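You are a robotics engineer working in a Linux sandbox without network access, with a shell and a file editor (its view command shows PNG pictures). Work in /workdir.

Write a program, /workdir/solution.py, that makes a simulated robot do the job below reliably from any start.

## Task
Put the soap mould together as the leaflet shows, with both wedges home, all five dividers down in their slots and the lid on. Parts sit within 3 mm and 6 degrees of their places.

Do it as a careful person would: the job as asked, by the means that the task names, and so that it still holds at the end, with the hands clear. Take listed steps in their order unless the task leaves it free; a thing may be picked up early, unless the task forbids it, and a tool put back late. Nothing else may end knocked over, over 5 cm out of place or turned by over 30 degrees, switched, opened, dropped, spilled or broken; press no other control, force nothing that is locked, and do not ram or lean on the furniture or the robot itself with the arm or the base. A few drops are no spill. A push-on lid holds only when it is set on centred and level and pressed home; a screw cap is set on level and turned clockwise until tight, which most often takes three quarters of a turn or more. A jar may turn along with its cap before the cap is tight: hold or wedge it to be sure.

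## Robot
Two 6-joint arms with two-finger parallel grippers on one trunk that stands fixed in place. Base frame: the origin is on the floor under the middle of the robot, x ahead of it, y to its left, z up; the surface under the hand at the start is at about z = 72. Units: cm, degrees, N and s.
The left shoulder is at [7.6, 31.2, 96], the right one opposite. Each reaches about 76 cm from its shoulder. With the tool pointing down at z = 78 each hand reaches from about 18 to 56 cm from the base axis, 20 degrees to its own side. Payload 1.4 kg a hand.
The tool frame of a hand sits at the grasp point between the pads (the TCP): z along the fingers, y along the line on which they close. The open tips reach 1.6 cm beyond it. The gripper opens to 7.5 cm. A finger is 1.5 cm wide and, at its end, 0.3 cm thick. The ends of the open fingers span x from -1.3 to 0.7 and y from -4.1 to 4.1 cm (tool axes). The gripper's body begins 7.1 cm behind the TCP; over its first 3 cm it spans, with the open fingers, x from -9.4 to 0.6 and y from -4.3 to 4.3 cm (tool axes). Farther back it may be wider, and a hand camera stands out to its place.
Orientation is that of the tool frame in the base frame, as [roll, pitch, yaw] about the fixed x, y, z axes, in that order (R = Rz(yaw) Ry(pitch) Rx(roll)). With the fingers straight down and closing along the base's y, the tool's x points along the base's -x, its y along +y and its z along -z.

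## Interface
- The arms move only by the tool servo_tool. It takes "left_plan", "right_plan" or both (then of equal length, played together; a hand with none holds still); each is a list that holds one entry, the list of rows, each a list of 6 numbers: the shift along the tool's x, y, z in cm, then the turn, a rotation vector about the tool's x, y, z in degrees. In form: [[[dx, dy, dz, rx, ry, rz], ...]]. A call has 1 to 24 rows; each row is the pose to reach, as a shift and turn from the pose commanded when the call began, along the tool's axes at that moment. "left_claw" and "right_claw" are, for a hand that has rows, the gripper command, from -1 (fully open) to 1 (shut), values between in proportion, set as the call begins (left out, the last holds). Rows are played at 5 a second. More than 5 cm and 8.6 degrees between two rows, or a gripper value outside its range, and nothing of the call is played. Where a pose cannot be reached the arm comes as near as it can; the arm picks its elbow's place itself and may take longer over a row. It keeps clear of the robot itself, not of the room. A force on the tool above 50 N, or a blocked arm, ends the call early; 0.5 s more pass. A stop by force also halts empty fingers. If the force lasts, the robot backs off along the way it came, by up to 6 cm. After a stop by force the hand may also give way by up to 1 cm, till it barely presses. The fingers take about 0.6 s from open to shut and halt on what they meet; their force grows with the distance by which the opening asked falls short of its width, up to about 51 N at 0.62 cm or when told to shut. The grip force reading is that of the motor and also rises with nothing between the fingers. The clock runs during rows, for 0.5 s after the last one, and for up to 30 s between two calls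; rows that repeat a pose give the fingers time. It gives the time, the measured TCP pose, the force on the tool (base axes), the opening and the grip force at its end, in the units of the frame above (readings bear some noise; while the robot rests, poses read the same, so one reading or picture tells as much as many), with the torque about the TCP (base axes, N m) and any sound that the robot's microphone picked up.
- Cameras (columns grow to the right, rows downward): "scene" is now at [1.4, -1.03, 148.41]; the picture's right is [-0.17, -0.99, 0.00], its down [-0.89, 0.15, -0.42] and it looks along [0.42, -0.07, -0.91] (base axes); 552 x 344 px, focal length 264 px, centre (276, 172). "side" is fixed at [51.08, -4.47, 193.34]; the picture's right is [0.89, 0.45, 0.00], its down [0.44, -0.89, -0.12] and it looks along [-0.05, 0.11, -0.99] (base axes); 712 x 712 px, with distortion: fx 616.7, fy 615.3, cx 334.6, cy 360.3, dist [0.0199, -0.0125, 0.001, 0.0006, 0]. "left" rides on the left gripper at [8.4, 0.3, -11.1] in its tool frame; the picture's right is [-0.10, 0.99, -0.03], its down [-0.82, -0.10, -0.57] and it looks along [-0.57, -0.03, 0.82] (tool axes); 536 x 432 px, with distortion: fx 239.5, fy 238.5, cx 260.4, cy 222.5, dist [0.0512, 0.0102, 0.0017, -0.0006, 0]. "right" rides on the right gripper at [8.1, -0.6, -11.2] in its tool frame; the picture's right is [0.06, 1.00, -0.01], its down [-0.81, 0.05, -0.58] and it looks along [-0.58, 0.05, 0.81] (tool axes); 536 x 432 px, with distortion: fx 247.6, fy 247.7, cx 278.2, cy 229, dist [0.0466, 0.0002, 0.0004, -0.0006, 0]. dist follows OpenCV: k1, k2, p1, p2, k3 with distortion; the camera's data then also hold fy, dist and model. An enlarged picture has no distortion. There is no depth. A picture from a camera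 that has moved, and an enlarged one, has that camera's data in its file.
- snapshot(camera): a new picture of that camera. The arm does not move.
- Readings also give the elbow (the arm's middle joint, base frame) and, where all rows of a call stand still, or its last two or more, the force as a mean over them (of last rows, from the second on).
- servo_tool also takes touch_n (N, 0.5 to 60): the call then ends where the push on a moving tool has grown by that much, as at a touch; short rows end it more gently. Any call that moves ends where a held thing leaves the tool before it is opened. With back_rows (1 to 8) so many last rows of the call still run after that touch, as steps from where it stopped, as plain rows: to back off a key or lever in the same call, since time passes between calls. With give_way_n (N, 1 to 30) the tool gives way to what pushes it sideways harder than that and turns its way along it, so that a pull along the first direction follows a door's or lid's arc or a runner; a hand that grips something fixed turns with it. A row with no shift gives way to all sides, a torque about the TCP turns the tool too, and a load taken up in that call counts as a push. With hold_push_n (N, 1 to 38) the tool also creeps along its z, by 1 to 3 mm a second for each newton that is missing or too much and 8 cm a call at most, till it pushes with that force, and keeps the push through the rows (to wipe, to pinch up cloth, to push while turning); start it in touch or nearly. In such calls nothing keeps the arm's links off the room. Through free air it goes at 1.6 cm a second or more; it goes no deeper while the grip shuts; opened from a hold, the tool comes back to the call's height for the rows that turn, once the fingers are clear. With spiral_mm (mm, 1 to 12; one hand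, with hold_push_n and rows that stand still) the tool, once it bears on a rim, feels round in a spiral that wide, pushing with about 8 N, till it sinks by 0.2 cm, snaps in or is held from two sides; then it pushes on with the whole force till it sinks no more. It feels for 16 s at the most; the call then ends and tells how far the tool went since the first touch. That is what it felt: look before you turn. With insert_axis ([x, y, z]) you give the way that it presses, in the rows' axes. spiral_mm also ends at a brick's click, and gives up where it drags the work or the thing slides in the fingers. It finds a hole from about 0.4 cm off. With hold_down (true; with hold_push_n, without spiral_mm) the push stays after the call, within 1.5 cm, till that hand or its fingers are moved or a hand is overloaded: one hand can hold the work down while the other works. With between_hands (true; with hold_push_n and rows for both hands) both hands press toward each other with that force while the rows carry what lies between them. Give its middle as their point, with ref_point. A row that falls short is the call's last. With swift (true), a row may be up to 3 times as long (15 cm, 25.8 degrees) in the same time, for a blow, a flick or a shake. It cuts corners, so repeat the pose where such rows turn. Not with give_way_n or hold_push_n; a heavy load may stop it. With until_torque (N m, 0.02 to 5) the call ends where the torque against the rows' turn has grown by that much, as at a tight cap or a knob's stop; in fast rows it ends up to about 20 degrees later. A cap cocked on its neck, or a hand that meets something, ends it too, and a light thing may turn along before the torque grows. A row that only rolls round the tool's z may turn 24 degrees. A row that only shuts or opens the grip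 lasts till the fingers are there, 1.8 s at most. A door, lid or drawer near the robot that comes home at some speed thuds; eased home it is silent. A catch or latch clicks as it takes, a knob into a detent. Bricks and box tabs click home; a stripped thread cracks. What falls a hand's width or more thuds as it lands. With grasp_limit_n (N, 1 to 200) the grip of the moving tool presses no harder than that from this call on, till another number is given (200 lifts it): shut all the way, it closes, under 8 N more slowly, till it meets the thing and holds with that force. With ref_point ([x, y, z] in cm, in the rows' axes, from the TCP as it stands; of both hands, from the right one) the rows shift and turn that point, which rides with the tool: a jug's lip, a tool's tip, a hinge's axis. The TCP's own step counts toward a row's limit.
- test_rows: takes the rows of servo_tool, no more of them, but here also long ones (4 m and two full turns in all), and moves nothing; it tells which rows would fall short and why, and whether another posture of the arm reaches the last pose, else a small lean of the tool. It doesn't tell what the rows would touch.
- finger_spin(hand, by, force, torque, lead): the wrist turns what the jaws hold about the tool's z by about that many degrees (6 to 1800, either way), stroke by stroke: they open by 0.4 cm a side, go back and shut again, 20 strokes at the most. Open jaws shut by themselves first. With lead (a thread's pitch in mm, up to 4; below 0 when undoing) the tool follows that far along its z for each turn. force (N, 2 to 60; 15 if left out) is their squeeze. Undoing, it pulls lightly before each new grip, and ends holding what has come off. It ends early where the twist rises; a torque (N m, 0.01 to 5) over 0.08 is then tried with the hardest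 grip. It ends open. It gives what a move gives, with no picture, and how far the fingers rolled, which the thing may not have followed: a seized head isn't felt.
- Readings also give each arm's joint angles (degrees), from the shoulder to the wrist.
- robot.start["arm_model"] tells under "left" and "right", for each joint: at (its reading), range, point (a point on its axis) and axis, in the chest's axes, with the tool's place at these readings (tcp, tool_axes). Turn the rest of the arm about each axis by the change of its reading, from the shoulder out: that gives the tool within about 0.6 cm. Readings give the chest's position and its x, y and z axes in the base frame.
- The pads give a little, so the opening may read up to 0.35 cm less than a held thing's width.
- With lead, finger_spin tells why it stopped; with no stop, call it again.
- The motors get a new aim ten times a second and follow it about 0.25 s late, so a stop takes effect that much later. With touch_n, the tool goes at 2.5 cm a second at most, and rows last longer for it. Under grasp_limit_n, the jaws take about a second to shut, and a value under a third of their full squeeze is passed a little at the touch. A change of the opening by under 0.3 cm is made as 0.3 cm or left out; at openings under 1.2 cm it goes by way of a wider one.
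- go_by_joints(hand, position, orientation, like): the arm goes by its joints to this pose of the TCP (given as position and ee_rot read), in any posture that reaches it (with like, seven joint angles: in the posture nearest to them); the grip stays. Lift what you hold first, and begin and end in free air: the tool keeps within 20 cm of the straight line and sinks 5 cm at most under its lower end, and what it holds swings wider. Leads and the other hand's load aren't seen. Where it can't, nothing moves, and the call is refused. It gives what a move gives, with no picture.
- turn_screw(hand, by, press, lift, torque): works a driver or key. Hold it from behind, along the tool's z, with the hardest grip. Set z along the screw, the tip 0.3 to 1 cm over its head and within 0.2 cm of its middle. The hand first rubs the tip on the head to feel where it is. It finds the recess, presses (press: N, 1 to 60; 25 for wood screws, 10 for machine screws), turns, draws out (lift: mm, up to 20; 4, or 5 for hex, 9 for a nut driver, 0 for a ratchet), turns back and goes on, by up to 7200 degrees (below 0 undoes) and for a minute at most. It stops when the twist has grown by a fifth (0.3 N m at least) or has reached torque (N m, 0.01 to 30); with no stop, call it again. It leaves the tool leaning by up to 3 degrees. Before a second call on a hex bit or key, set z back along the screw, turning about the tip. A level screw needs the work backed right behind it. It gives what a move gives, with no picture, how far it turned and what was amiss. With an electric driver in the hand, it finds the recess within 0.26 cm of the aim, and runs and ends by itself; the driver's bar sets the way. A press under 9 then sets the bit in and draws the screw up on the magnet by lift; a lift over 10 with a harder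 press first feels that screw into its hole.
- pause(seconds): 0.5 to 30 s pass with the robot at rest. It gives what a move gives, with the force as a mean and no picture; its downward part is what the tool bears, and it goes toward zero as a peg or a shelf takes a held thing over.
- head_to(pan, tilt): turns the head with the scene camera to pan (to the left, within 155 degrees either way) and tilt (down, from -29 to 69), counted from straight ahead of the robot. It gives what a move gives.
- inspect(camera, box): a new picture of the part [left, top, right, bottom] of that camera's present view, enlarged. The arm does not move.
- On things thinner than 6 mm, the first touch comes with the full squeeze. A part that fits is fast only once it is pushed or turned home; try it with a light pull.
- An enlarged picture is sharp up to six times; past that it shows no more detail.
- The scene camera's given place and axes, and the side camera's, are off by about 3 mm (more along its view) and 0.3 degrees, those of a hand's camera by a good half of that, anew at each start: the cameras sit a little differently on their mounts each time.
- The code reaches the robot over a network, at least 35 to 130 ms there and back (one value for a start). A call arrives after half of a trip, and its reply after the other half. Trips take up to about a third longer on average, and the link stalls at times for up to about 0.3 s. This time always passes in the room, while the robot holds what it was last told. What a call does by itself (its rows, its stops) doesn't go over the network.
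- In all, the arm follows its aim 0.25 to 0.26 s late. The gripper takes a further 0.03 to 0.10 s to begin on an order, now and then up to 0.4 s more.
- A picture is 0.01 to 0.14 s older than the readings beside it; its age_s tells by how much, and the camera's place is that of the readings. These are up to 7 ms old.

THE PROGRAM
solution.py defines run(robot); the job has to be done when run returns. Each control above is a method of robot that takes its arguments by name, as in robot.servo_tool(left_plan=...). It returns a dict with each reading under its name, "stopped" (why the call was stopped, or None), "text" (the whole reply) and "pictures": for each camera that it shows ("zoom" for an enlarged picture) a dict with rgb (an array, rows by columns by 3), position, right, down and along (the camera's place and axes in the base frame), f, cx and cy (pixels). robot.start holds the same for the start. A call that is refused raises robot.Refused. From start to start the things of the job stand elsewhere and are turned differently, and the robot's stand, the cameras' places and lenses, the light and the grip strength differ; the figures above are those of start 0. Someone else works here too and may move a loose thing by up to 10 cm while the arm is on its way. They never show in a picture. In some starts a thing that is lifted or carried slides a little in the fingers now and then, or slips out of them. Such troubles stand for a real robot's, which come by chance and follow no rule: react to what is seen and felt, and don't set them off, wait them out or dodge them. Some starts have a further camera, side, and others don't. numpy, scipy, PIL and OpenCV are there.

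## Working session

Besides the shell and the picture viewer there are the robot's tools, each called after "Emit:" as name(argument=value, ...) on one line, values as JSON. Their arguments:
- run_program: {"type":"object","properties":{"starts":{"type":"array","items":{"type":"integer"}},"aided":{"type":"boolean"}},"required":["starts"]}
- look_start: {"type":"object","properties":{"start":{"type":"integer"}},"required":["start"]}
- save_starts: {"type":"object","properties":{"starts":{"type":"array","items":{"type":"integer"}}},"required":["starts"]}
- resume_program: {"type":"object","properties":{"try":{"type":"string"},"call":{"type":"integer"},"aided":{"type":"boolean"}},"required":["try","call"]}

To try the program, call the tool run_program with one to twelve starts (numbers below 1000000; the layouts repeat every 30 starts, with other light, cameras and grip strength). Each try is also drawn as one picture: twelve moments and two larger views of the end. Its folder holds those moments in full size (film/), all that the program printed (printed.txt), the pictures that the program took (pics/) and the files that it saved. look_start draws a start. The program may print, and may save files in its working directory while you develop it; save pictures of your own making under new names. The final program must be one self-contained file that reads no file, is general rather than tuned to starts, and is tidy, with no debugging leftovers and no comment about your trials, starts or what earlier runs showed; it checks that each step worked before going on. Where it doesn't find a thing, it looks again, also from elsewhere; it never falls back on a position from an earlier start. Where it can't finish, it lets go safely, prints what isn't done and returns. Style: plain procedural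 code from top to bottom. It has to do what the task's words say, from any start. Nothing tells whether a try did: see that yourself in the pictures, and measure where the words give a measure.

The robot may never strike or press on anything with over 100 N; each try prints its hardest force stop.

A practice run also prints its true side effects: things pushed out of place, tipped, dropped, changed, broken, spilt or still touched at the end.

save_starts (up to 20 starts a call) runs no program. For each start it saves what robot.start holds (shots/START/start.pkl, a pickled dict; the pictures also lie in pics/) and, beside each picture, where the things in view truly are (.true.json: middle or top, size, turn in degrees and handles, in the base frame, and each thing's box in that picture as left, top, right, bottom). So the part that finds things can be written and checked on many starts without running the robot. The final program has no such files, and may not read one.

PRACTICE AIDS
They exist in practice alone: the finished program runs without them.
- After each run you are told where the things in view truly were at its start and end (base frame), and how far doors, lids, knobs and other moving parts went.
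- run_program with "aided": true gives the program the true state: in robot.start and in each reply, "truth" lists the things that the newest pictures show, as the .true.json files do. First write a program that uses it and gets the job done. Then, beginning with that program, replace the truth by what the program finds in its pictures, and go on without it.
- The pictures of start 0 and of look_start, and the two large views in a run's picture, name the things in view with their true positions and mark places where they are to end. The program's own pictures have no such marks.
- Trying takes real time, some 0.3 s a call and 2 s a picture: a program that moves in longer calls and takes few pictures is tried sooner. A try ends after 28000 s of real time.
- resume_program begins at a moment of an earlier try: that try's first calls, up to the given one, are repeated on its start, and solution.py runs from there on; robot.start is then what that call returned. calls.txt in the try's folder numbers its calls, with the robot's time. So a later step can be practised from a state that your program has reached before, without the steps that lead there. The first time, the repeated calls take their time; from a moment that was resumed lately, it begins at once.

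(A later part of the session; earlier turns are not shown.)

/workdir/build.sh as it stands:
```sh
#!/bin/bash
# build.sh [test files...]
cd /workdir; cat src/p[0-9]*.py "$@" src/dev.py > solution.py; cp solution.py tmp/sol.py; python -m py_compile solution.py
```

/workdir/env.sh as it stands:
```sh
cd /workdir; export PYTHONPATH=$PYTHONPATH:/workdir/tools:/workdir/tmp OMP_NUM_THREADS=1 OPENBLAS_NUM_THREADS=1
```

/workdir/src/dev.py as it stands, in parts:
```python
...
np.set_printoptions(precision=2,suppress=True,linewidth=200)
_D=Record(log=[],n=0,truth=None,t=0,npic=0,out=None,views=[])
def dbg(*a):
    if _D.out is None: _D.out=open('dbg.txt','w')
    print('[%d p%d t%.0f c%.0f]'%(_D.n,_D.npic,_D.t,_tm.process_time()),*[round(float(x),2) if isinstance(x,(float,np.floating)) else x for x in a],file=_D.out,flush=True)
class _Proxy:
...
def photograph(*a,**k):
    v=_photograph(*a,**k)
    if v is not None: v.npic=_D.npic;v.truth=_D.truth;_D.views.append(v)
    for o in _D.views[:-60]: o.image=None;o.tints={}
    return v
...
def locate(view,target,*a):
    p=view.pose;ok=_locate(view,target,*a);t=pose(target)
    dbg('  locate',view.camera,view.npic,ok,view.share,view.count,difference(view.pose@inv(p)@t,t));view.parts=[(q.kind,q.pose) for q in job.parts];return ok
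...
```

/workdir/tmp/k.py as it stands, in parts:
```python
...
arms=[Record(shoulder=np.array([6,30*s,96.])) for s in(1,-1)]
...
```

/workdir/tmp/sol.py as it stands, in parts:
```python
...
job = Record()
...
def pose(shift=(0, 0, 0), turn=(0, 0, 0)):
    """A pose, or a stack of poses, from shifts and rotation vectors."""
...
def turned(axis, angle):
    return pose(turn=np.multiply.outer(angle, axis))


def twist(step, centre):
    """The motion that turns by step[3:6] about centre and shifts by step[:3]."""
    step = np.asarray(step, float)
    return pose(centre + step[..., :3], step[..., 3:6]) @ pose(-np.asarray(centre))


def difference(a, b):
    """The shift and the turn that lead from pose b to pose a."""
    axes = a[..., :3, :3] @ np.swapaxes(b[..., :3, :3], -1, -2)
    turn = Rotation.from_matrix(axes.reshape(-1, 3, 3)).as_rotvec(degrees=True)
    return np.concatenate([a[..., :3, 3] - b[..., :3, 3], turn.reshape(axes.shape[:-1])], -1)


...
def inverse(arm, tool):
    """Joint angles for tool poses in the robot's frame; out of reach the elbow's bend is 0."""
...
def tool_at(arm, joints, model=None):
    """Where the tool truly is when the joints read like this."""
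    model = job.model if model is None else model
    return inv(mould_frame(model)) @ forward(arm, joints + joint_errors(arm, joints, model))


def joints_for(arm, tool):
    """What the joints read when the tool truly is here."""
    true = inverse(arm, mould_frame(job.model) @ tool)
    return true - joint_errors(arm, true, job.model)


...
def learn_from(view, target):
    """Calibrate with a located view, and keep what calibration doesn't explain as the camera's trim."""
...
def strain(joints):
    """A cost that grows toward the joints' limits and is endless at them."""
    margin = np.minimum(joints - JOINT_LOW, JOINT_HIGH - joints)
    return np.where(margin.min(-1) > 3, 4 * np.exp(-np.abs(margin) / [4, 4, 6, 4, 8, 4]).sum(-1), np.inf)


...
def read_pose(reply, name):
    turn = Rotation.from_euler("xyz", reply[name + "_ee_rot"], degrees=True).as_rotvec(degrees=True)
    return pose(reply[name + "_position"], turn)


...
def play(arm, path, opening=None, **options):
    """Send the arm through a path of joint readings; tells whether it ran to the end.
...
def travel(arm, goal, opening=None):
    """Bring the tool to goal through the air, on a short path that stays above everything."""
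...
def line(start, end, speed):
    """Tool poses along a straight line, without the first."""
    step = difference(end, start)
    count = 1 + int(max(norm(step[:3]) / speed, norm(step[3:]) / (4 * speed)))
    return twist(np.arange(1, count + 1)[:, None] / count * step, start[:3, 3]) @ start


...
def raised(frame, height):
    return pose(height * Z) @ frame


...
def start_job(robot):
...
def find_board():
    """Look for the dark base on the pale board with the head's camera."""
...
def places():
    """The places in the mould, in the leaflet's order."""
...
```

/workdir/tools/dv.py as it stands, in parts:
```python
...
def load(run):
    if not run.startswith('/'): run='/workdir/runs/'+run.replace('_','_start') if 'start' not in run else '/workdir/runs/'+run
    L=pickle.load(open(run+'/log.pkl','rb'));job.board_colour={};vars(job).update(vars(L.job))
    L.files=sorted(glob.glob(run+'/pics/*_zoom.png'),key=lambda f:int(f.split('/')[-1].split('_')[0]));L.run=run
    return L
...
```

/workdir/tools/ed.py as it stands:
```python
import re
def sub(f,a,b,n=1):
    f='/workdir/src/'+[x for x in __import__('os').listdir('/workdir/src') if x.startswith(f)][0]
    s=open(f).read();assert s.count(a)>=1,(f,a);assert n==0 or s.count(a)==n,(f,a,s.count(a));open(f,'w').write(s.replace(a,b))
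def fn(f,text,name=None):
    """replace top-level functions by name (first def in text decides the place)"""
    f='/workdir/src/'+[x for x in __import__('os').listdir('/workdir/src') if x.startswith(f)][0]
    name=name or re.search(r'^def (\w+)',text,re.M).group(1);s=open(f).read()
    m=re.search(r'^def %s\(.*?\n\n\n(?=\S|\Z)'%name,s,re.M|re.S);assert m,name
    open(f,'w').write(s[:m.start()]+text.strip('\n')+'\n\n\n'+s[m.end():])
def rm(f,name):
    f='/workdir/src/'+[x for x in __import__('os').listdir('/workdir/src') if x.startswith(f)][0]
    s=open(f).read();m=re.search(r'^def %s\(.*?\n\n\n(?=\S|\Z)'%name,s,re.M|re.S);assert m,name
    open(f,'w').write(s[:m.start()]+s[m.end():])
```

```bash
. /workdir/env.sh; cd /workdir; grep -v locate runs/011_start9/dbg.txt | cut -c1-170 | head -70
```

```text
[36 p19 t53 c43] PICK side right [-26.84  -1.48   3.06] w 1.36 slack 1.4 cost 1.73 lean 0 0 to [0.   4.61 4.46]
[41 p21 t91 c43]  track side True 0.7 [-0.01  0.03  0.06  0.56  0.07  0.01] [20, 21]
[49 p25 t99 c44]  line_up True 6 [-0.07  0.07 -0.1  -0.37  0.04 -0.1 ]
[53 p25 t106 c44]  picked True 1.33
[59 p28 t115 c44]  track side True 0.89 [-0.03  0.04  0.28  0.44  0.11 -0.09] [26, 27, 28]
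[63 p30 t119 c45]  line_up True 5 [-0.01 -0.03  0.04 -0.17  0.02 -0.19]
[64 p30 t121 c45]  sink True 1 -0.04 [-2.1 -1.7 -0.7]
[65 p30 t122 c45]  sink True 1 -0.11 [-1.  -0.3 -0.3]
[66 p30 t124 c45]  sink True 1 0.16 [-0.1  0.7  0.5]
[68 p30 t127 c45]  put None hold [-0.09 -0.01 -0.26  0.45 -0.11 -0.03]
[71 p33 t127 c45]  track side True 0.85 [ 0.01 -0.02  0.07  0.32  0.03  0.1 ] [31, 32, 33]
[71 p33 t127 c45] FILLED side [ 0.06  0.    0.08  0.24  0.05 -0.1 ]
[71 p33 t127 c46] PICK side right [-26.85   4.4    3.01] w 1.36 slack 1.4 cost 1.37 lean 0 0 to [ 0.   -4.58  4.46]
[77 p36 t137 c46]  track side True 0.77 [-0.02  0.02  0.07 -0.24  0.08 -0.07] [34, 35, 36]
[79 p37 t139 c46]  line_up True 4 [-0.05 -0.11 -0.05  0.24  0.27 -0.27]
[83 p37 t146 c46]  picked True 1.33
[88 p40 t152 c47]  track side True 0.8 [ 0.1   0.    0.38  0.44 -0.24 -0.  ] [38, 39, 40]
[90 p41 t154 c47]  line_up True 4 [ 0.08 -0.07 -0.05 -0.06 -0.31  0.24]
[91 p41 t156 c47]  sink True 1 0.04 [0.  0.1 0.2]
[92 p41 t157 c47]  sink True 1 -0.03 [ 0.4  0.6 -1.6]
[93 p41 t159 c47]  sink True 1 0.18 [-0.1 -1.1  1.6]
[95 p41 t162 c47]  put None hold [-0.12  0.02 -0.38  0.38  0.24 -0.22]
[98 p44 t162 c48]  track side True 0.79 [ 0.11  0.09  0.02  0.44 -0.12 -0.03] [42, 43, 44]
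[98 p44 t162 c48] FILLED side [ 0.11  0.05  0.06  0.48  0.06 -0.02]
[98 p44 t162 c48] PICK end board right [-25.2  -11.27   2.52] w 1.16 slack 1.4 cost 0.3 lean 0.0 0.0 to [-8.91  0.01  5.04]
[102 p46 t169 c49]  track end board True 0.93 [ 0.03 -0.    0.07  0.11 -0.29  0.14] [45, 46]
[104 p47 t171 c49]  line_up True 3 [-0.11  0.12 -0.05 -0.43 -0.06 -0.12]
[108 p47 t178 c49]  picked True 1.09
[113 p50 t183 c50]  track end board True 0.92 [-0.07 -0.04  0.34 -0.24  0.37  0.63] [48, 49, 50]
[115 p51 t185 c50]  line_up True 4 [-0.07  0.04  0.05 -0.01  0.03  0.33]
[117 p51 t191 c50]  sink True 2 -0.54 [ 2.   1.3 -1.4]
[118 p51 t192 c50]  sink True 1 -0.09 [0.5 0.9 0.4]
[119 p51 t194 c50]  sink True 1 0.17 [4.4 1.4 2.2]
[121 p51 t199 c50]  put None hold [-0.05  0.03 -0.34 -0.24 -0.37 -0.63]
[124 p54 t199 c50]  track end board True 0.84 [ 0.01  0.    0.09  0.16  0.04 -0.3 ] [52, 53, 54]
[124 p54 t199 c50] FILLED end board [-0.01  0.04  0.11  0.04  0.02  0.35]
[124 p54 t199 c50] PICK end board right [-33.19 -11.72   2.52] w 1.16 slack 1.4 cost 0.81 lean 0.0 0.0 to [8.96 0.01 5.04]
[125 p54 t202 c51] TEXT oached as far as the arm can: row 11 (row 11: the arm would meet the other arm; short by 0.8 cm and 2.0 degrees) right joints allow a turn about t
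[126 p54 t203 c51] TEXT proached as far as the arm can: row 1 (row 1: the arm would meet the other arm; short by 0.4 cm and 1.0 degrees) right joints allow a turn about t
[126 p54 t203 c51]  line_up False 0 [-0.96 -0.81 -1.51 -0.17  2.14  0.22]
[126 p54 t203 c51]  picked False 2.58
[126 p54 t203 c51] SEARCH end board [-33.19 -11.72   2.52]
[134 p57 t221 c52]  found True 0.95 [-33.2  -11.72   2.49] [-0. -0.  1.]
[134 p57 t221 c52] PICK end board right [-33.2  -11.72   2.49] w 1.16 slack 1.4 cost 0.82 lean 0.0 0.0 to [8.96 0.01 5.04]
[135 p57 t226 c53] TEXT oached as far as the arm can: row 19 (row 19: the arm would meet the other arm; short by 0.8 cm and 1.0 degrees) right joints allow a turn about t
[136 p57 t227 c53] TEXT proached as far as the arm can: row 1 (row 1: the arm would meet the other arm; short by 0.8 cm and 1.0 degrees) right joints allow a turn about t
[136 p57 t227 c53]  line_up False 0 [-1.83 -1.59 -2.37  0.42  1.64  0.95]
[136 p57 t227 c53]  picked False 2.58
[136 p57 t227 c53] SEARCH end board [-33.2  -11.72   2.49]
[144 p60 t244 c54]  found True 0.93 [-33.2  -11.72   2.52] [-0.  0.  1.]
[144 p60 t244 c55] PICK end board right [-33.2  -11.72   2.52] w 1.16 slack 1.4 cost 0.82 lean 0.0 0.0 to [8.96 0.01 5.04]
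[145 p60 t249 c55] TEXT oached as far as the arm can: row 17 (row 17: the arm would meet the other arm; short by 0.8 cm and 1.0 degrees) right joints allow a turn about t
[146 p60 t250 c55] TEXT proached as far as the arm can: row 1 (row 1: the arm would meet the other arm; short by 0.8 cm and 1.0 degrees) right joints allow a turn about t
[146 p60 t250 c55]  line_up False 0 [-0.79 -2.1  -1.83  0.76  2.68  2.1 ]
[146 p60 t250 c55]  picked False 2.58
[146 p60 t250 c55] SEARCH end board [-33.2  -11.72   2.52]
[154 p63 t266 c56]  found True 0.93 [-33.2  -11.72   2.49] [ 0. -0.  1.]
[154 p63 t266 c56] PICK end board right [-33.2  -11.72   2.49] w 1.16 slack 1.4 cost 0.81 lean 0.0 0.0 to [8.96 0.01 5.04]
[155 p63 t272 c57] TEXT oached as far as the arm can: row 19 (row 19: the arm would meet the other arm; short by 1.5 cm and 1.0 degrees) right joints allow a turn about t
[156 p63 t272 c57] TEXT proached as far as the arm can: row 1 (row 1: the arm would meet the other arm; short by 0.6 cm and 1.0 degrees) right joints allow a turn about t
[156 p63 t272 c57]  line_up False 0 [-1.86 -1.92 -2.84  1.46  1.66  1.24]
[156 p63 t272 c57]  picked False 2.58
[156 p63 t272 c57] SEARCH end board [-33.2  -11.72   2.49]
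[164 p66 t290 c58]  found True 0.93 [-33.2  -11.72   2.51] [-0.  0.  1.]
[164 p66 t290 c58] PICK end board right [-33.2  -11.72   2.51] w 1.16 slack 1.4 cost 0.82 lean 0.0 0.0 to [8.96 0.01 5.04]
[165 p66 t296 c59] TEXT oached as far as the arm can: row 20 (row 20: the arm would meet the other arm; short by 2.2 cm and 4.0 degrees) right joints allow a turn about t
[166 p66 t296 c59] TEXT proached as far as the arm can: row 1 (row 1: the arm would meet the other arm; short by 0.6 cm and 1.0 degrees) right joints allow a turn about t
[166 p66 t296 c59]  line_up False 0 [-3.23 -2.23 -2.33  0.37 -3.67 -4.77]
[166 p66 t296 c59]  picked False 2.58
[166 p66 t296 c59] SEARCH end board [-33.2  -11.72   2.51]
```

```bash
. /workdir/env.sh; cd /workdir; grep -v locate runs/011_start16/dbg.txt | cut -c1-170 | sed -n '1,42p'; ls -l --time-style=full-iso runs/011_start9/pics | awk '{print $7,$9}' | sed -n '2p;20p;40p;60p;$p'; tail -1 runs/011_start9/dbg.txt
```

```text
[36 p19 t55 c46] PICK side left [-25.9   -1.43   3.13] w 1.31 slack 1.4 cost 2.21 lean 0 0 to [0.   4.44 4.57]
[41 p22 t90 c47]  track side True 0.77 [ 0.05  0.   -0.02  0.2  -0.48 -0.13] [20, 21, 22]
[45 p25 t92 c47]  track side True 0.75 [ 0.04 -0.09  0.21 -1.13  0.92  0.41] [23, 24, 25]
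[45 p25 t92 c47]  line_up True 6 [-0.   -0.1   0.15 -1.34 -0.82 -0.29]
[49 p25 t100 c47]  picked True 1.27
[55 p28 t109 c48]  track side True 0.88 [-0.01 -0.09 -0.13  0.58 -1.16  0.07] [26, 27, 28]
[61 p32 t113 c49]  track side True 0.89 [ 0.    0.   -0.   -0.12 -0.   -0.07] [30, 31, 32]
[61 p32 t113 c49]  line_up True 7 [-0.01 -0.04  0.03 -0.33 -0.14 -0.19]
[62 p32 t116 c49]  sink True 1 -0.12 [ 0.   0.1 -0.5]
[63 p32 t117 c49]  sink True 1 -0.26 [-0.7  1.  -0.5]
[64 p32 t118 c49]  sink True 1 0.2 [-0.7 -0.1  0.3]
[66 p32 t122 c49]  put None hold [ 0.01 -0.11  0.11 -0.4  -1.16 -0.23]
[69 p35 t122 c49]  track side True 0.81 [-0.01 -0.07  0.01  0.27  0.05  0.01] [33, 34, 35]
[69 p35 t122 c49] FILLED side [ 0.01 -0.03  0.06  0.46 -0.03 -0.04]
[69 p35 t122 c50] PICK side left [-25.9    4.26   3.1 ] w 1.31 slack 1.4 cost 0.84 lean 0 0 to [ 0.   -4.42  4.57]
[75 p38 t131 c50]  track side True 0.76 [ 0.01 -0.01  0.05 -1.08  0.06 -0.1 ] [36, 37, 38]
[79 p41 t134 c51]  track side True 0.73 [ 0.02 -0.02 -0.01 -0.07 -0.09 -0.01] [39, 40, 41]
[83 p44 t136 c51]  track side True 0.74 [-0.01 -0.01  0.01 -0.08  0.06  0.08] [42, 43, 44]
[83 p44 t136 c51]  line_up True 9 [ 0.14 -0.01  0.05  0.2   0.05 -0.26]
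[87 p44 t144 c51]  picked True 1.27
[92 p47 t148 c52]  track side True 0.77 [ 0.13 -0.07 -0.17  0.18  1.28  0.23] [45, 46, 47]
[96 p50 t151 c52]  track side True 0.71 [-0.02  0.   -0.05 -0.13 -0.15 -0.  ] [48, 49, 50]
[100 p53 t153 c53]  track side True 0.75 [-0.   -0.    0.06  0.17  0.23  0.  ] [51, 52, 53]
[100 p53 t153 c53]  line_up True 9 [-0.08 -0.06 -0.22  0.05  0.69 -0.01]
[101 p53 t155 c53]  sink True 1 0.06 [ 0.2  0.3 -1.5]
[102 p53 t156 c53]  sink True 1 -0.31 [ 1.7 -0.6 -0.9]
[105 p53 t166 c53]  sink False 3 1.08 [ 1.  -1.6  4. ]
[109 p56 t169 c53]  track side True 0.75 [ 0.01 -0.01  0.02 -0.24  0.59  0.01] [54, 55, 56]
[113 p59 t171 c54]  track side True 0.75 [-0.    0.   -0.    0.1  -0.03  0.01] [57, 58, 59]
[113 p59 t171 c54]  line_up True 6 [-0.03 -0.05 -0.11 -0.08 -0.01 -0.14]
[115 p59 t177 c54]  sink True 2 0.08 [ 0.3 -0.5 -1.2]
[116 p59 t178 c54]  sink True 1 -0.27 [ 1.2 -1.1 -1. ]
[119 p59 t188 c54]  sink False 3 1.19 [ 0.2 -0.8  4. ]
[123 p62 t190 c54]  track side True 0.76 [-0.03 -0.   -0.01 -0.13  0.53 -0.04] [60, 61, 62]
[127 p65 t193 c55]  track side True 0.69 [-0.03  0.   -0.08 -0.23 -0.19 -0.01] [63, 64, 65]
[127 p65 t193 c55]  line_up True 6 [-0.03 -0.18 -0.27 -0.73 -0.07 -0.06]
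[128 p65 t195 c55]  sink True 1 0.26 [-0.5  0.3 -0.4]
[129 p65 t196 c55]  sink True 1 -0.07 [ 0.8 -1.  -1.5]
[132 p65 t206 c55]  sink False 3 1.22 [-2.   0.6  1.2]
[134 p65 t210 c55]  put None hold [-0.15 -0.06  0.19  0.25  2.25 -0.24]
[137 p68 t210 c56]  track side False 0.69 [ 0. -0.  0. -0. -0.  0.] [66, 67, 68]
[137 p68 t210 c56] SEARCH side [ 0.32 -3.86  5.66]
00:00:00.000000000 000_left.json
00:00:00.000000000 016_zoom.json
00:00:00.000000000 041_zoom.json
00:00:00.000000000 070_zoom.json
00:00:00.000000000 236_zoom.png
[204 p78 t384 c66] end
```

```bash
. /workdir/env.sh; cd /workdir; python tools/dv.py 011_16 1.5 51 52 53 66 67 68
```

```text
(no output)
```

View /workdir/tmp/a.png

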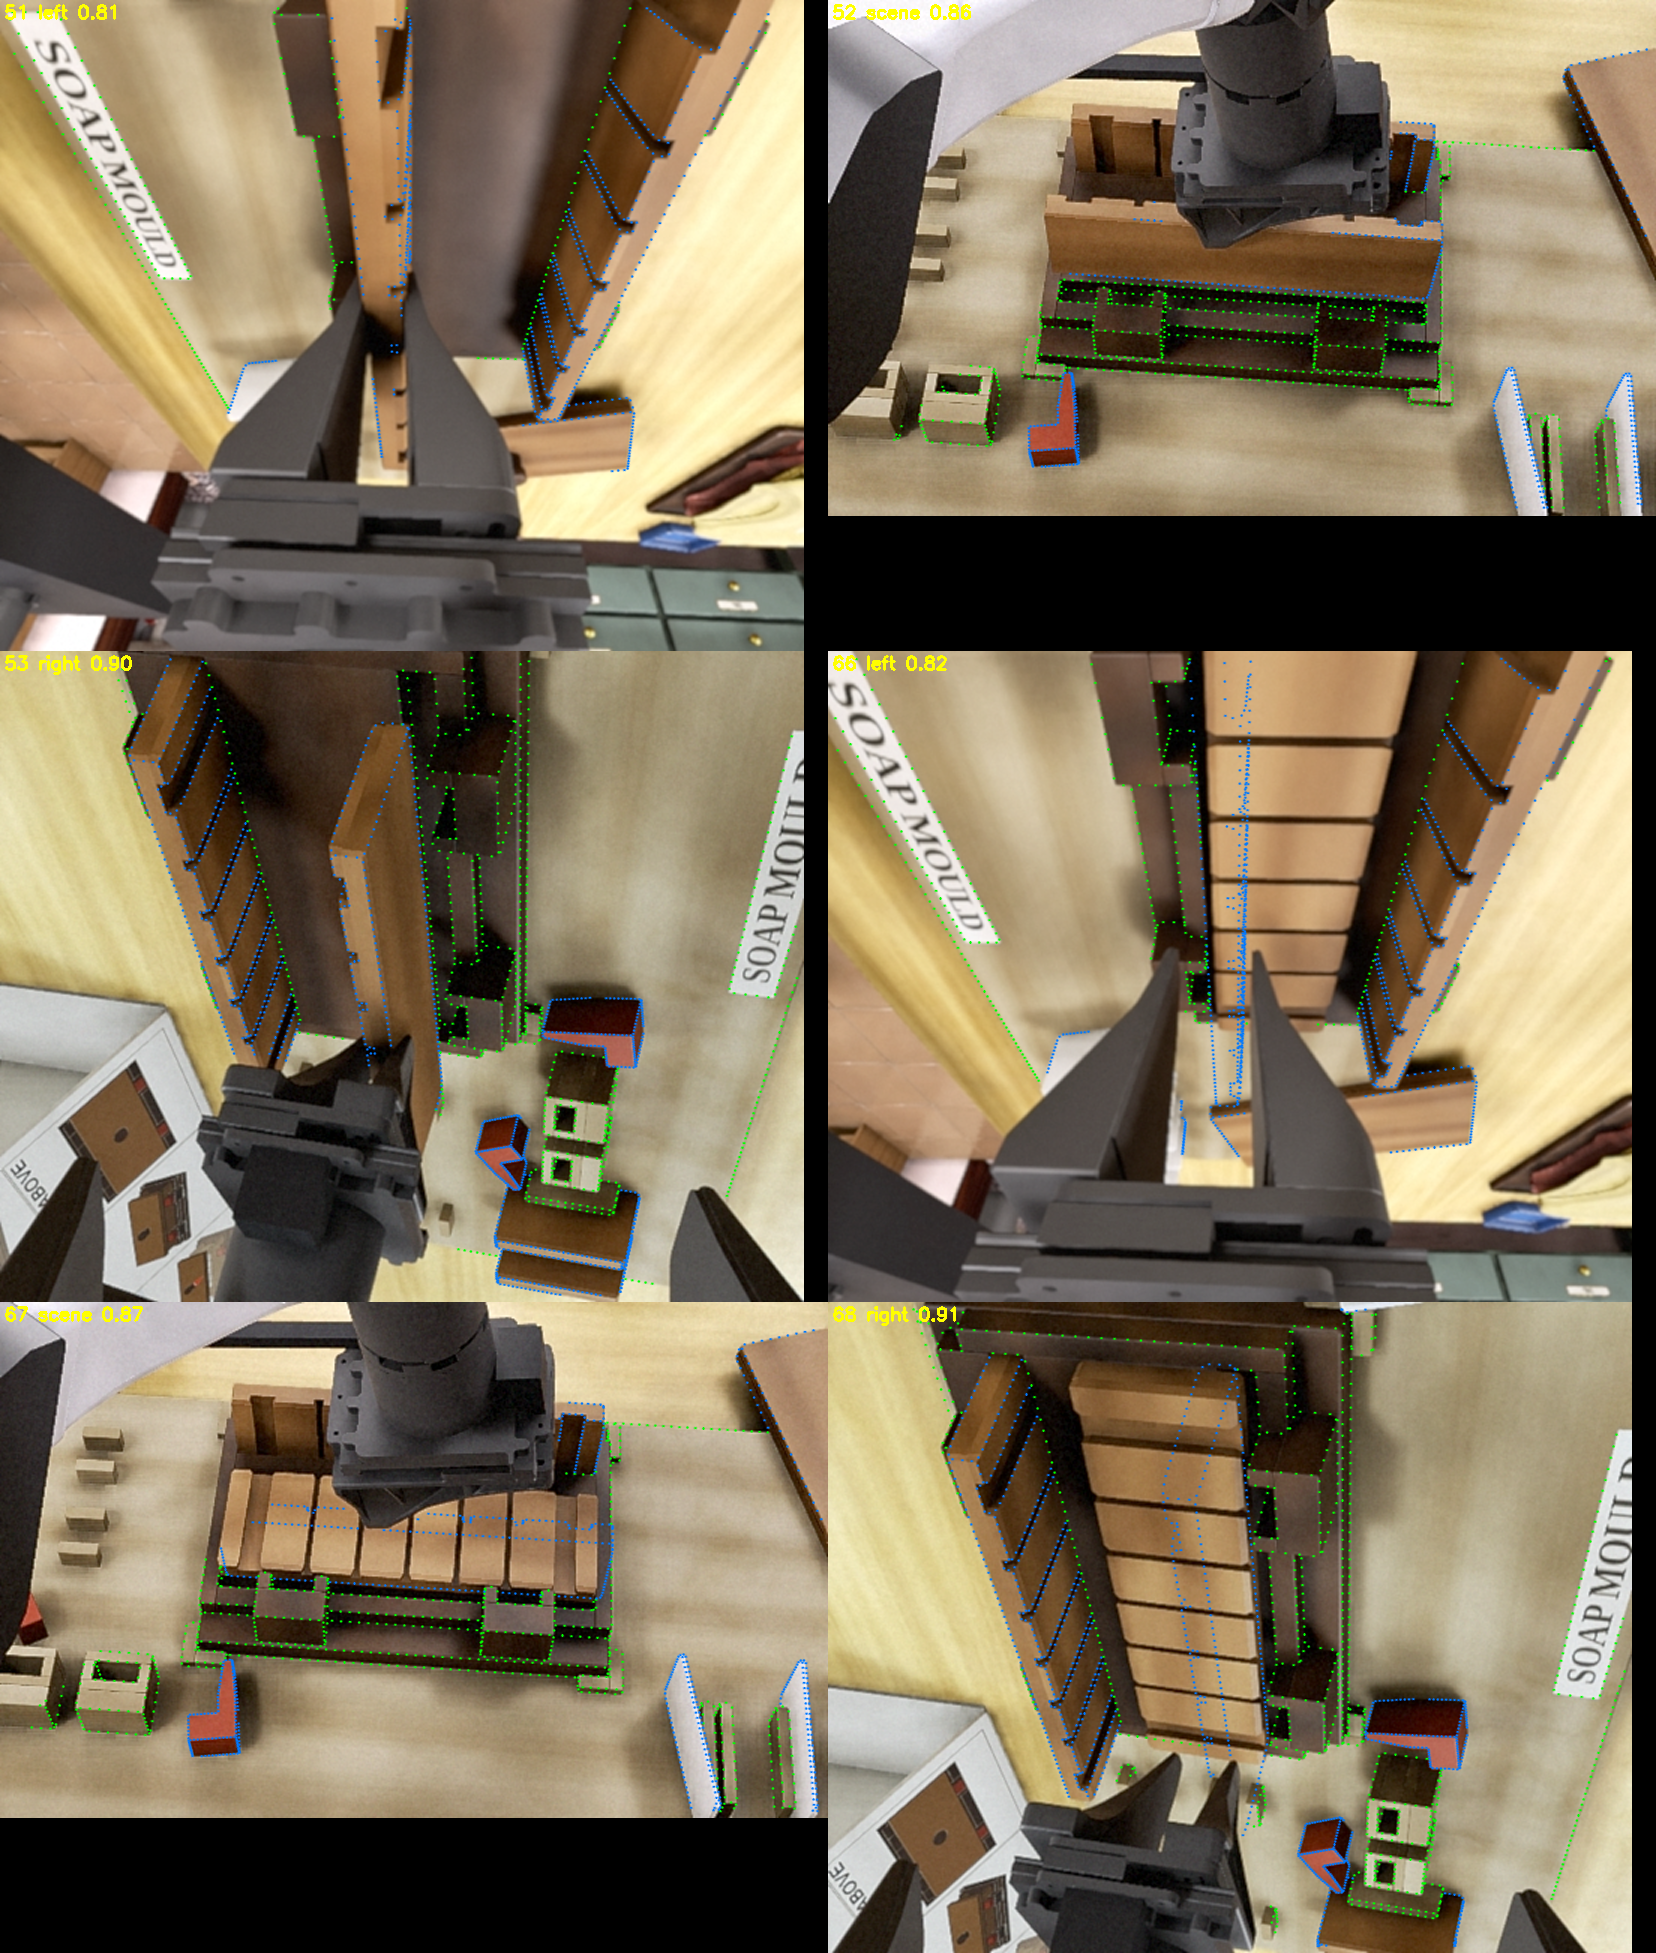

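```bash
. /workdir/env.sh; cd /workdir; cat > tools/trk.py <<'E'
from dv import *
L=load(sys.argv[1]);a,b=map(int,sys.argv[2:4]);C={n:read_pose(L.log[0][2],n) for n in job.arms}
for i,(n,kw,r) in enumerate(L.log[:b+1]):
    for h,arm in job.arms.items():
        if n=='go_by_joints' and kw['hand']==h: C[h]=pose(kw['position'],Rotation.from_euler('xyz',kw['orientation'],degrees=True).as_rotvec(degrees=True))
        elif h+'_plan' in kw: w=kw[h+'_plan'][0][-1];C[h]=C[h]@pose(w[:3],w[3:])
        else: continue
        if i>=a:
            qc,q=inverse(arm,C[h]),inverse(arm,read_pose(r,h));tc,t=tool_at(arm,qc),tool_at(arm,q)
            print(i,h[0],n[0],'cmd',tc[:3,3],'read',t[:3,3],'dq',q-qc,'F',r[h+'_wrist_force'],r[h+'_opening'])
print(q)
E
python tools/trk.py 011_16 88 105
```

```text
88 l s cmd [-1.61 -4.01 12.13] read [-1.62 -4.02 11.83] dq [ 0.09  0.2   0.28 -0.35 -0.28  0.22] F [-1.2, 0.6, -1.1] 1.25
89 l s cmd [-1.62 -4.03 10.63] read [-1.64 -4.14 10.49] dq [ 0.04  0.38 -0.39  0.52 -0.31  0.2 ] F [0.0, -0.3, -0.6] 1.25
93 l s cmd [-1.63 -4.   11.32] read [-1.74 -4.18 11.03] dq [-0.13  0.54 -0.33  0.57  0.34 -0.11] F [-0.3, -0.4, -0.7] 1.25
97 l s cmd [-1.64 -3.86 11.57] read [-1.72 -4.08 11.16] dq [-0.23  0.7  -0.33  0.55  0.44 -0.11] F [-0.3, -0.8, 0.0] 1.25
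101 l s cmd [-1.58 -3.81 10.16] read [-1.7  -4.09  9.87] dq [-0.29  0.12  0.47  0.04  0.61 -0.18] F [0.2, 0.3, -1.5] 1.25
102 l s cmd [-1.57 -4.25  9.45] read [-1.8  -4.44  8.8 ] dq [-0.11  0.7   0.24 -0.04  0.54  0.13] F [1.7, -0.6, -0.9] 1.25
103 l s cmd [-1.54 -4.19  7.79] read [-1.83 -4.42  8.66] dq [-0.15 -0.94 -0.23  1.73  0.82 -0.27] F [-0.5, -0.3, 3.2] 1.25
104 l s cmd [-1.54 -4.19  7.79] read [-1.8  -4.43  8.64] dq [-0.25 -0.75 -0.54  1.99  0.97 -0.15] F [-1.1, -0.8, 2.8] 1.25
105 l s cmd [-1.54 -4.19  7.79] read [-1.82 -4.38  8.53] dq [-0.27 -0.69 -0.39  1.68  1.17 -0.18] F [1.0, -1.6, 4.0] 1.25
[-39.6   54.66  50.19  55.64  -7.96  51.05]
```

```bash
. /workdir/env.sh; cd /workdir; python - <<'E'
from ed import *
sub('dev',"print('[%d p%d t%.0f c%.0f]'%(_D.n,_D.npic,_D.t,_tm.process_time())","print('[%d p%d t%.0f c%.0f w%.0f]'%(_D.n,_D.npic,_D.t,_tm.process_time(),_tm.time()-_D.w)")
sub('dev',"_D=Record(log=[],","_D=Record(w=_tm.time(),log=[],")
E
cat > src/t_rep.py <<'E'


def run(robot):
    start_job(robot);find_board()
    arm=job.arms['left'];rng=job.rng
    base=raised(places()[1].pose,9)@turned(Y,180)
    base=min([base,base@turned(Z,180)],key=lambda t:strain(joints_for(arm,t)))
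    travel(arm,base,1)
    v=photograph('left',0*Z,14);locate(v,0*Z,2,3);learn_from(v,0*Z)
    d=np.array([0.7,0,0,0,1.3,1.3]);e=np.array([0.7,0.7,-1.2,1.2,1.3,1.3])
    for mode in range(4):
        E=[];T=[];D=[]
        for i in range(9):
            aim=twist(rng.normal(size=6)*np.repeat([.15,.4],3),base[:3,3])@base
            Q=joints_for(arm,line(raised(aim,1.5),aim,.8));top=joints_for(arm,raised(aim,1.5));q=Q[-1]
            if mode==0: P=[(top+q)/2,top]
            if mode==1: P=[(top+q)/2,top+d,top+d,top+d/2,top]
            if mode==2: P=[(top+q)/2]+[top+d*k for k in(1,1,-.8,-.8,.6,.6,-.4,-.4,.2,.2,0)]
            if mode==3: P=[(top+q)/2]+[top+e*k for k in(1,1,-.8,-.8,.6,.6,-.4,-.4,.2,.2,0)]
            play(arm,P+list(Q)+[q])
            E.append(difference(tool_at(arm,arm.joints),aim))
            v=photograph('left',0*Z,14);locate(v,0*Z,.5,.6);T.append(difference(v.pose@inv(arm.mount),aim))
            play(arm,joints_for(arm,line(aim,raised(aim,-1.2),.45)));D.append(difference(tool_at(arm,arm.joints),raised(aim,-1.2))-E[-1])
        dbg('mode',mode,'read sd',np.std(E,0),'true sd',np.std(T,0),'drift',np.mean(D,0),np.std(D,0))
E
./build.sh src/t_rep.py
```

```text
(no output)
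```

Emit:
run_program(starts=[16,10,1], aided=true)

```text
start 16: the program ran to its end; ended at 162 s after 116 calls; force stops 0; side effects: none; picture: runs/012_start16/film.png
truly, at the start (base frame, cm): slotted side middle [54.0, 24.0, 74.8], turned 86.0 degrees; slotted side middle [48.4, 24.4, 74.8], turned 86.0 degrees; end board middle [39.0, 31.2, 74.3], turned 86.0 degrees; end board middle [38.6, 26.1, 74.3], turned 86.0 degrees; divider middle [34.0, -15.9, 74.3], turned 96.0 degrees; divider middle [33.6, -21.4, 74.3], turned 86.0 degrees; divider middle [33.3, -25.3, 74.3], turned 86.0 degrees; divider middle [33.0, -29.2, 74.3], turned 86.0 degrees; divider middle [31.8, -34.4, 74.3], turned 87.0 degrees; wedge middle [42.0, 21.4, 72.8], turned -44.0 degrees; wedge middle [36.9, 9.3, 72.8], turned -153.0 degrees; mould lid middle [51.9, -30.3, 73.7], turned -166.0 degrees; mould board middle [42.2, -1.1, 72.6], turned -94.0 degrees; mould base middle [47.9, -1.5, 74.0], turned -94.0 degrees
truly, at the end (base frame, cm): slotted side middle [54.0, 24.0, 74.8], turned 86.0 degrees; slotted side middle [48.4, 24.4, 74.8], turned 86.0 degrees; end board middle [39.0, 31.2, 74.3], turned 86.0 degrees; end board middle [38.6, 26.1, 74.3], turned 86.0 degrees; divider middle [34.0, -15.9, 74.3], turned 96.0 degrees; divider middle [33.6, -21.4, 74.3], turned 86.0 degrees; divider middle [33.3, -25.3, 74.3], turned 86.0 degrees; divider middle [33.0, -29.2, 74.3], turned 86.0 degrees; divider middle [31.8, -34.4, 74.3], turned 87.0 degrees; wedge middle [42.0, 21.4, 72.8], turned -44.0 degrees; wedge middle [36.9, 9.3, 72.8], turned -153.0 degrees; mould lid middle [51.9, -30.3, 73.7], turned -166.0 degrees; mould base middle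 [47.9, -1.5, 74.0], turned -94.0 degrees; mould board middle [42.2, -1.1, 72.6], turned -94.0 degrees; teal t-shirt middle [82.9, -14.1, 73.8], its own corners (two of the hem, then the upper outer ends) [[90.7, -13.7, 70.7], [84.6, -15.0, 70.7], [81.3, -4.8, 70.7], [88.8, -21.6, 70.7]], the middle of its top edge [75.2, -9.9, 71.2], 20% lying open

start 10: the program ran to its end; ended at 159 s after 116 calls; force stops 0; side effects: none; picture: runs/012_start10/film.png
truly, at the start (base frame, cm): slotted side middle [46.7, 27.4, 76.3], turned 100.0 degrees; slotted side middle [41.1, 26.4, 76.3], turned 100.0 degrees; end board middle [30.2, 30.8, 75.7], turned 100.0 degrees; end board middle [31.1, 25.6, 75.7], turned 100.0 degrees; divider middle [36.4, -15.5, 75.7], turned 99.0 degrees; divider middle [37.9, -21.9, 75.7], turned 100.0 degrees; divider middle [37.5, -24.8, 75.7], turned 99.0 degrees; divider middle [37.4, -28.3, 75.7], turned 97.0 degrees; divider middle [39.9, -33.7, 75.7], turned 100.0 degrees; wedge middle [38.3, 15.2, 74.2], turned -147.0 degrees; wedge middle [37.0, 22.2, 74.2], turned -64.0 degrees; mould lid middle [53.2, -30.3, 75.1], turned 91.0 degrees; mould board middle [41.3, 0.0, 74.1], turned -80.0 degrees; mould base middle [46.9, 1.0, 75.4], turned -80.0 degrees; roll-on deodorant middle [41.9, 53.1, 77.3], turned -131.0 degrees; roll-on deodorant middle [69.3, -9.3, 77.3], turned 73.0 degrees
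truly, at the end (base frame, cm): slotted side middle [46.7, 27.4, 76.3], turned 100.0 degrees; slotted side middle [41.1, 26.4, 76.3], turned 100.0 degrees; end board middle [30.2, 30.8, 75.7], turned 100.0 degrees; end board middle [31.1, 25.6, 75.7], turned 100.0 degrees; divider middle [36.4, -15.5, 75.7], turned 99.0 degrees; divider middle [37.9, -21.9, 75.7], turned 100.0 degrees; divider middle [37.5, -24.8, 75.7], turned 99.0 degrees; divider middle [37.4, -28.3, 75.7], turned 97.0 degrees; divider middle [39.9, -33.7, 75.7], turned 100.0 degrees; wedge middle [38.3, 15.2, 74.2], turned -147.0 degrees; wedge middle [37.0, 22.2, 74.2], turned -64.0 degrees; mould lid middle [53.2, -30.3, 75.1], turned 91.0 degrees; mould base middle [46.9, 1.0, 75.4], turned -80.0 degrees; mould board middle [41.3, 0.0, 74.1], turned -80.0 degrees; roll-on deodorant middle [69.3, -9.3, 77.3], turned 73.0 degrees; cedar block middle [80.2, 12.7, 73.1], turned 105.0 degrees

start 1: the program ran to its end; ended at 170 s after 115 calls; force stops 0; side effects: none; picture: runs/012_start1/film.png
truly, at the start (base frame, cm): slotted side middle [46.5, 26.3, 72.2], turned 103.0 degrees; slotted side middle [40.9, 25.0, 72.2], turned 103.0 degrees; end board middle [29.6, 28.8, 71.6], turned 103.0 degrees; end board middle [30.8, 23.6, 71.6], turned 103.0 degrees; divider middle [39.3, -18.9, 71.6], turned 107.0 degrees; divider middle [40.6, -24.4, 71.6], turned 103.0 degrees; divider middle [41.1, -30.3, 71.6], turned 97.0 degrees; divider middle [42.4, -32.3, 71.6], turned 103.0 degrees; divider middle [43.4, -36.2, 71.6], turned 103.0 degrees; wedge middle [38.6, 16.2, 70.2], turned 168.0 degrees; wedge middle [34.3, 5.5, 70.2], turned 142.0 degrees; mould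 lid middle [66.8, -20.9, 70.7], turned -95.0 degrees; mould leaflet middle [62.5, 42.3, 81.1], turned -75.0 degrees; mould base middle [48.4, -0.5, 71.3], turned -77.0 degrees; mould board middle [42.7, -1.9, 70.0], turned -77.0 degrees
truly, at the end (base frame, cm): slotted side middle [46.5, 26.3, 72.2], turned 103.0 degrees; slotted side middle [40.9, 25.0, 72.2], turned 103.0 degrees; end board middle [29.6, 28.8, 71.6], turned 103.0 degrees; end board middle [30.8, 23.6, 71.6], turned 103.0 degrees; divider middle [39.3, -18.9, 71.6], turned 107.0 degrees; divider middle [40.6, -24.4, 71.6], turned 103.0 degrees; divider middle [41.1, -30.3, 71.6], turned 97.0 degrees; divider middle [42.4, -32.3, 71.6], turned 103.0 degrees; divider middle [43.4, -36.2, 71.6], turned 103.0 degrees; wedge middle [38.6, 16.2, 70.2], turned 168.0 degrees; wedge middle [34.3, 5.5, 70.2], turned 142.0 degrees; mould lid middle [66.8, -20.9, 70.7], turned -95.0 degrees; mould base middle [48.4, -0.5, 71.3], turned -77.0 degrees; mould board middle [42.7, -1.9, 70.0], turned -77.0 degrees; cedar block middle [73.9, 17.8, 68.9], turned 103.0 degrees; teal t-shirt middle [84.9, -2.0, 71.1], its own corners (two of the hem, then the upper outer ends) [[92.3, 0.7, 68.0], [86.8, -2.4, 68.0], [80.6, 6.3, 68.0], [92.8, -7.4, 68.0]], the middle of its top edge [76.4, -0.4, 68.5], 20% lying open
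```

```bash
. /workdir/env.sh; cd /workdir; grep -hv locate runs/012_*/dbg.txt | cut -c1-220
```

```text
[34 p12 t43 c2 w49] mode 0 read sd [0.53 0.4  0.7  0.81 1.27 0.18] true sd [0.41 0.36 0.66 0.73 1.14 0.23] drift [ 0.68  0.54  1.55  1.35 -1.86  0.09] [0.7  0.5  1.16 1.43 2.02 0.1 ]
[61 p21 t77 c3 w85] mode 1 read sd [0.64 0.44 0.92 1.02 1.52 0.1 ] true sd [0.62 0.38 0.92 1.05 1.54 0.11] drift [ 0.12  0.04  0.62  0.02 -0.08  0.07] [0.73 0.54 0.87 1.34 2.01 0.13]
[88 p30 t124 c4 w133] mode 2 read sd [0.57 0.4  1.3  0.95 1.4  0.08] true sd [0.58 0.38 1.3  0.88 1.25 0.09] drift [ 0.38  0.24  1.12  0.74 -1.08  0.05] [0.57 0.38 1.07 1.14 1.65 0.09]
[115 p39 t170 c5 w182] mode 3 read sd [0.69 0.52 1.27 1.25 1.86 0.14] true sd [0.68 0.49 1.27 1.13 1.71 0.13] drift [ 0.54  0.32  1.66  1.09 -1.55  0.01] [0.63 0.45 1.13 1.24 1.86 0.11]
[115 p39 t170 c5 w182] end
[35 p12 t41 c3 w45] mode 0 read sd [0.05 0.05 0.1  0.21 0.18 0.19] true sd [0.08 0.08 0.1  0.22 0.17 0.23] drift [ 0.02  0.03  0.05  0.08 -0.12 -0.01] [0.06 0.04 0.16 0.11 0.13 0.07]
[62 p21 t72 c3 w77] mode 1 read sd [0.04 0.08 0.09 0.19 0.08 0.14] true sd [0.05 0.09 0.09 0.17 0.09 0.15] drift [ 0.07  0.05  0.18  0.22 -0.27  0.03] [0.06 0.1  0.11 0.12 0.15 0.06]
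[89 p30 t115 c4 w121] mode 2 read sd [0.07 0.08 0.06 0.13 0.14 0.1 ] true sd [0.07 0.09 0.08 0.14 0.17 0.1 ] drift [ 0.03  0.    0.03  0.04 -0.05 -0.02] [0.08 0.09 0.12 0.12 0.15 0.08]
[116 p39 t159 c5 w166] mode 3 read sd [0.06 0.09 0.08 0.15 0.13 0.09] true sd [0.07 0.09 0.07 0.16 0.14 0.08] drift [ 0.07  0.05  0.12  0.12 -0.17  0.01] [0.1  0.08 0.13 0.12 0.18 0.06]
[116 p39 t159 c5 w166] end
[35 p12 t43 c3 w47] mode 0 read sd [0.09 0.09 0.19 0.2  0.2  0.15] true sd [0.15 0.1  0.2  0.23 0.21 0.16] drift [ 0.05  0.03  0.12  0.13 -0.1  -0.01] [0.06 0.08 0.21 0.21 0.21 0.06]
[62 p21 t74 c3 w81] mode 1 read sd [0.08 0.05 0.18 0.22 0.25 0.11] true sd [0.09 0.09 0.19 0.21 0.23 0.11] drift [ 0.08  0.04  0.16  0.14 -0.12  0.01] [0.06 0.1  0.16 0.26 0.22 0.06]
[89 p30 t118 c4 w126] mode 2 read sd [0.07 0.05 0.15 0.16 0.13 0.1 ] true sd [0.11 0.09 0.18 0.19 0.17 0.1 ] drift [ 0.06  0.03  0.07  0.14 -0.09  0.  ] [0.07 0.04 0.18 0.18 0.16 0.07]
[116 p39 t162 c5 w169] mode 3 read sd [0.04 0.06 0.1  0.13 0.17 0.04] true sd [0.07 0.07 0.11 0.15 0.17 0.06] drift [ 0.02  0.04  0.06  0.09 -0.08  0.04] [0.09 0.07 0.11 0.16 0.15 0.05]
[116 p39 t162 c5 w169] end
```

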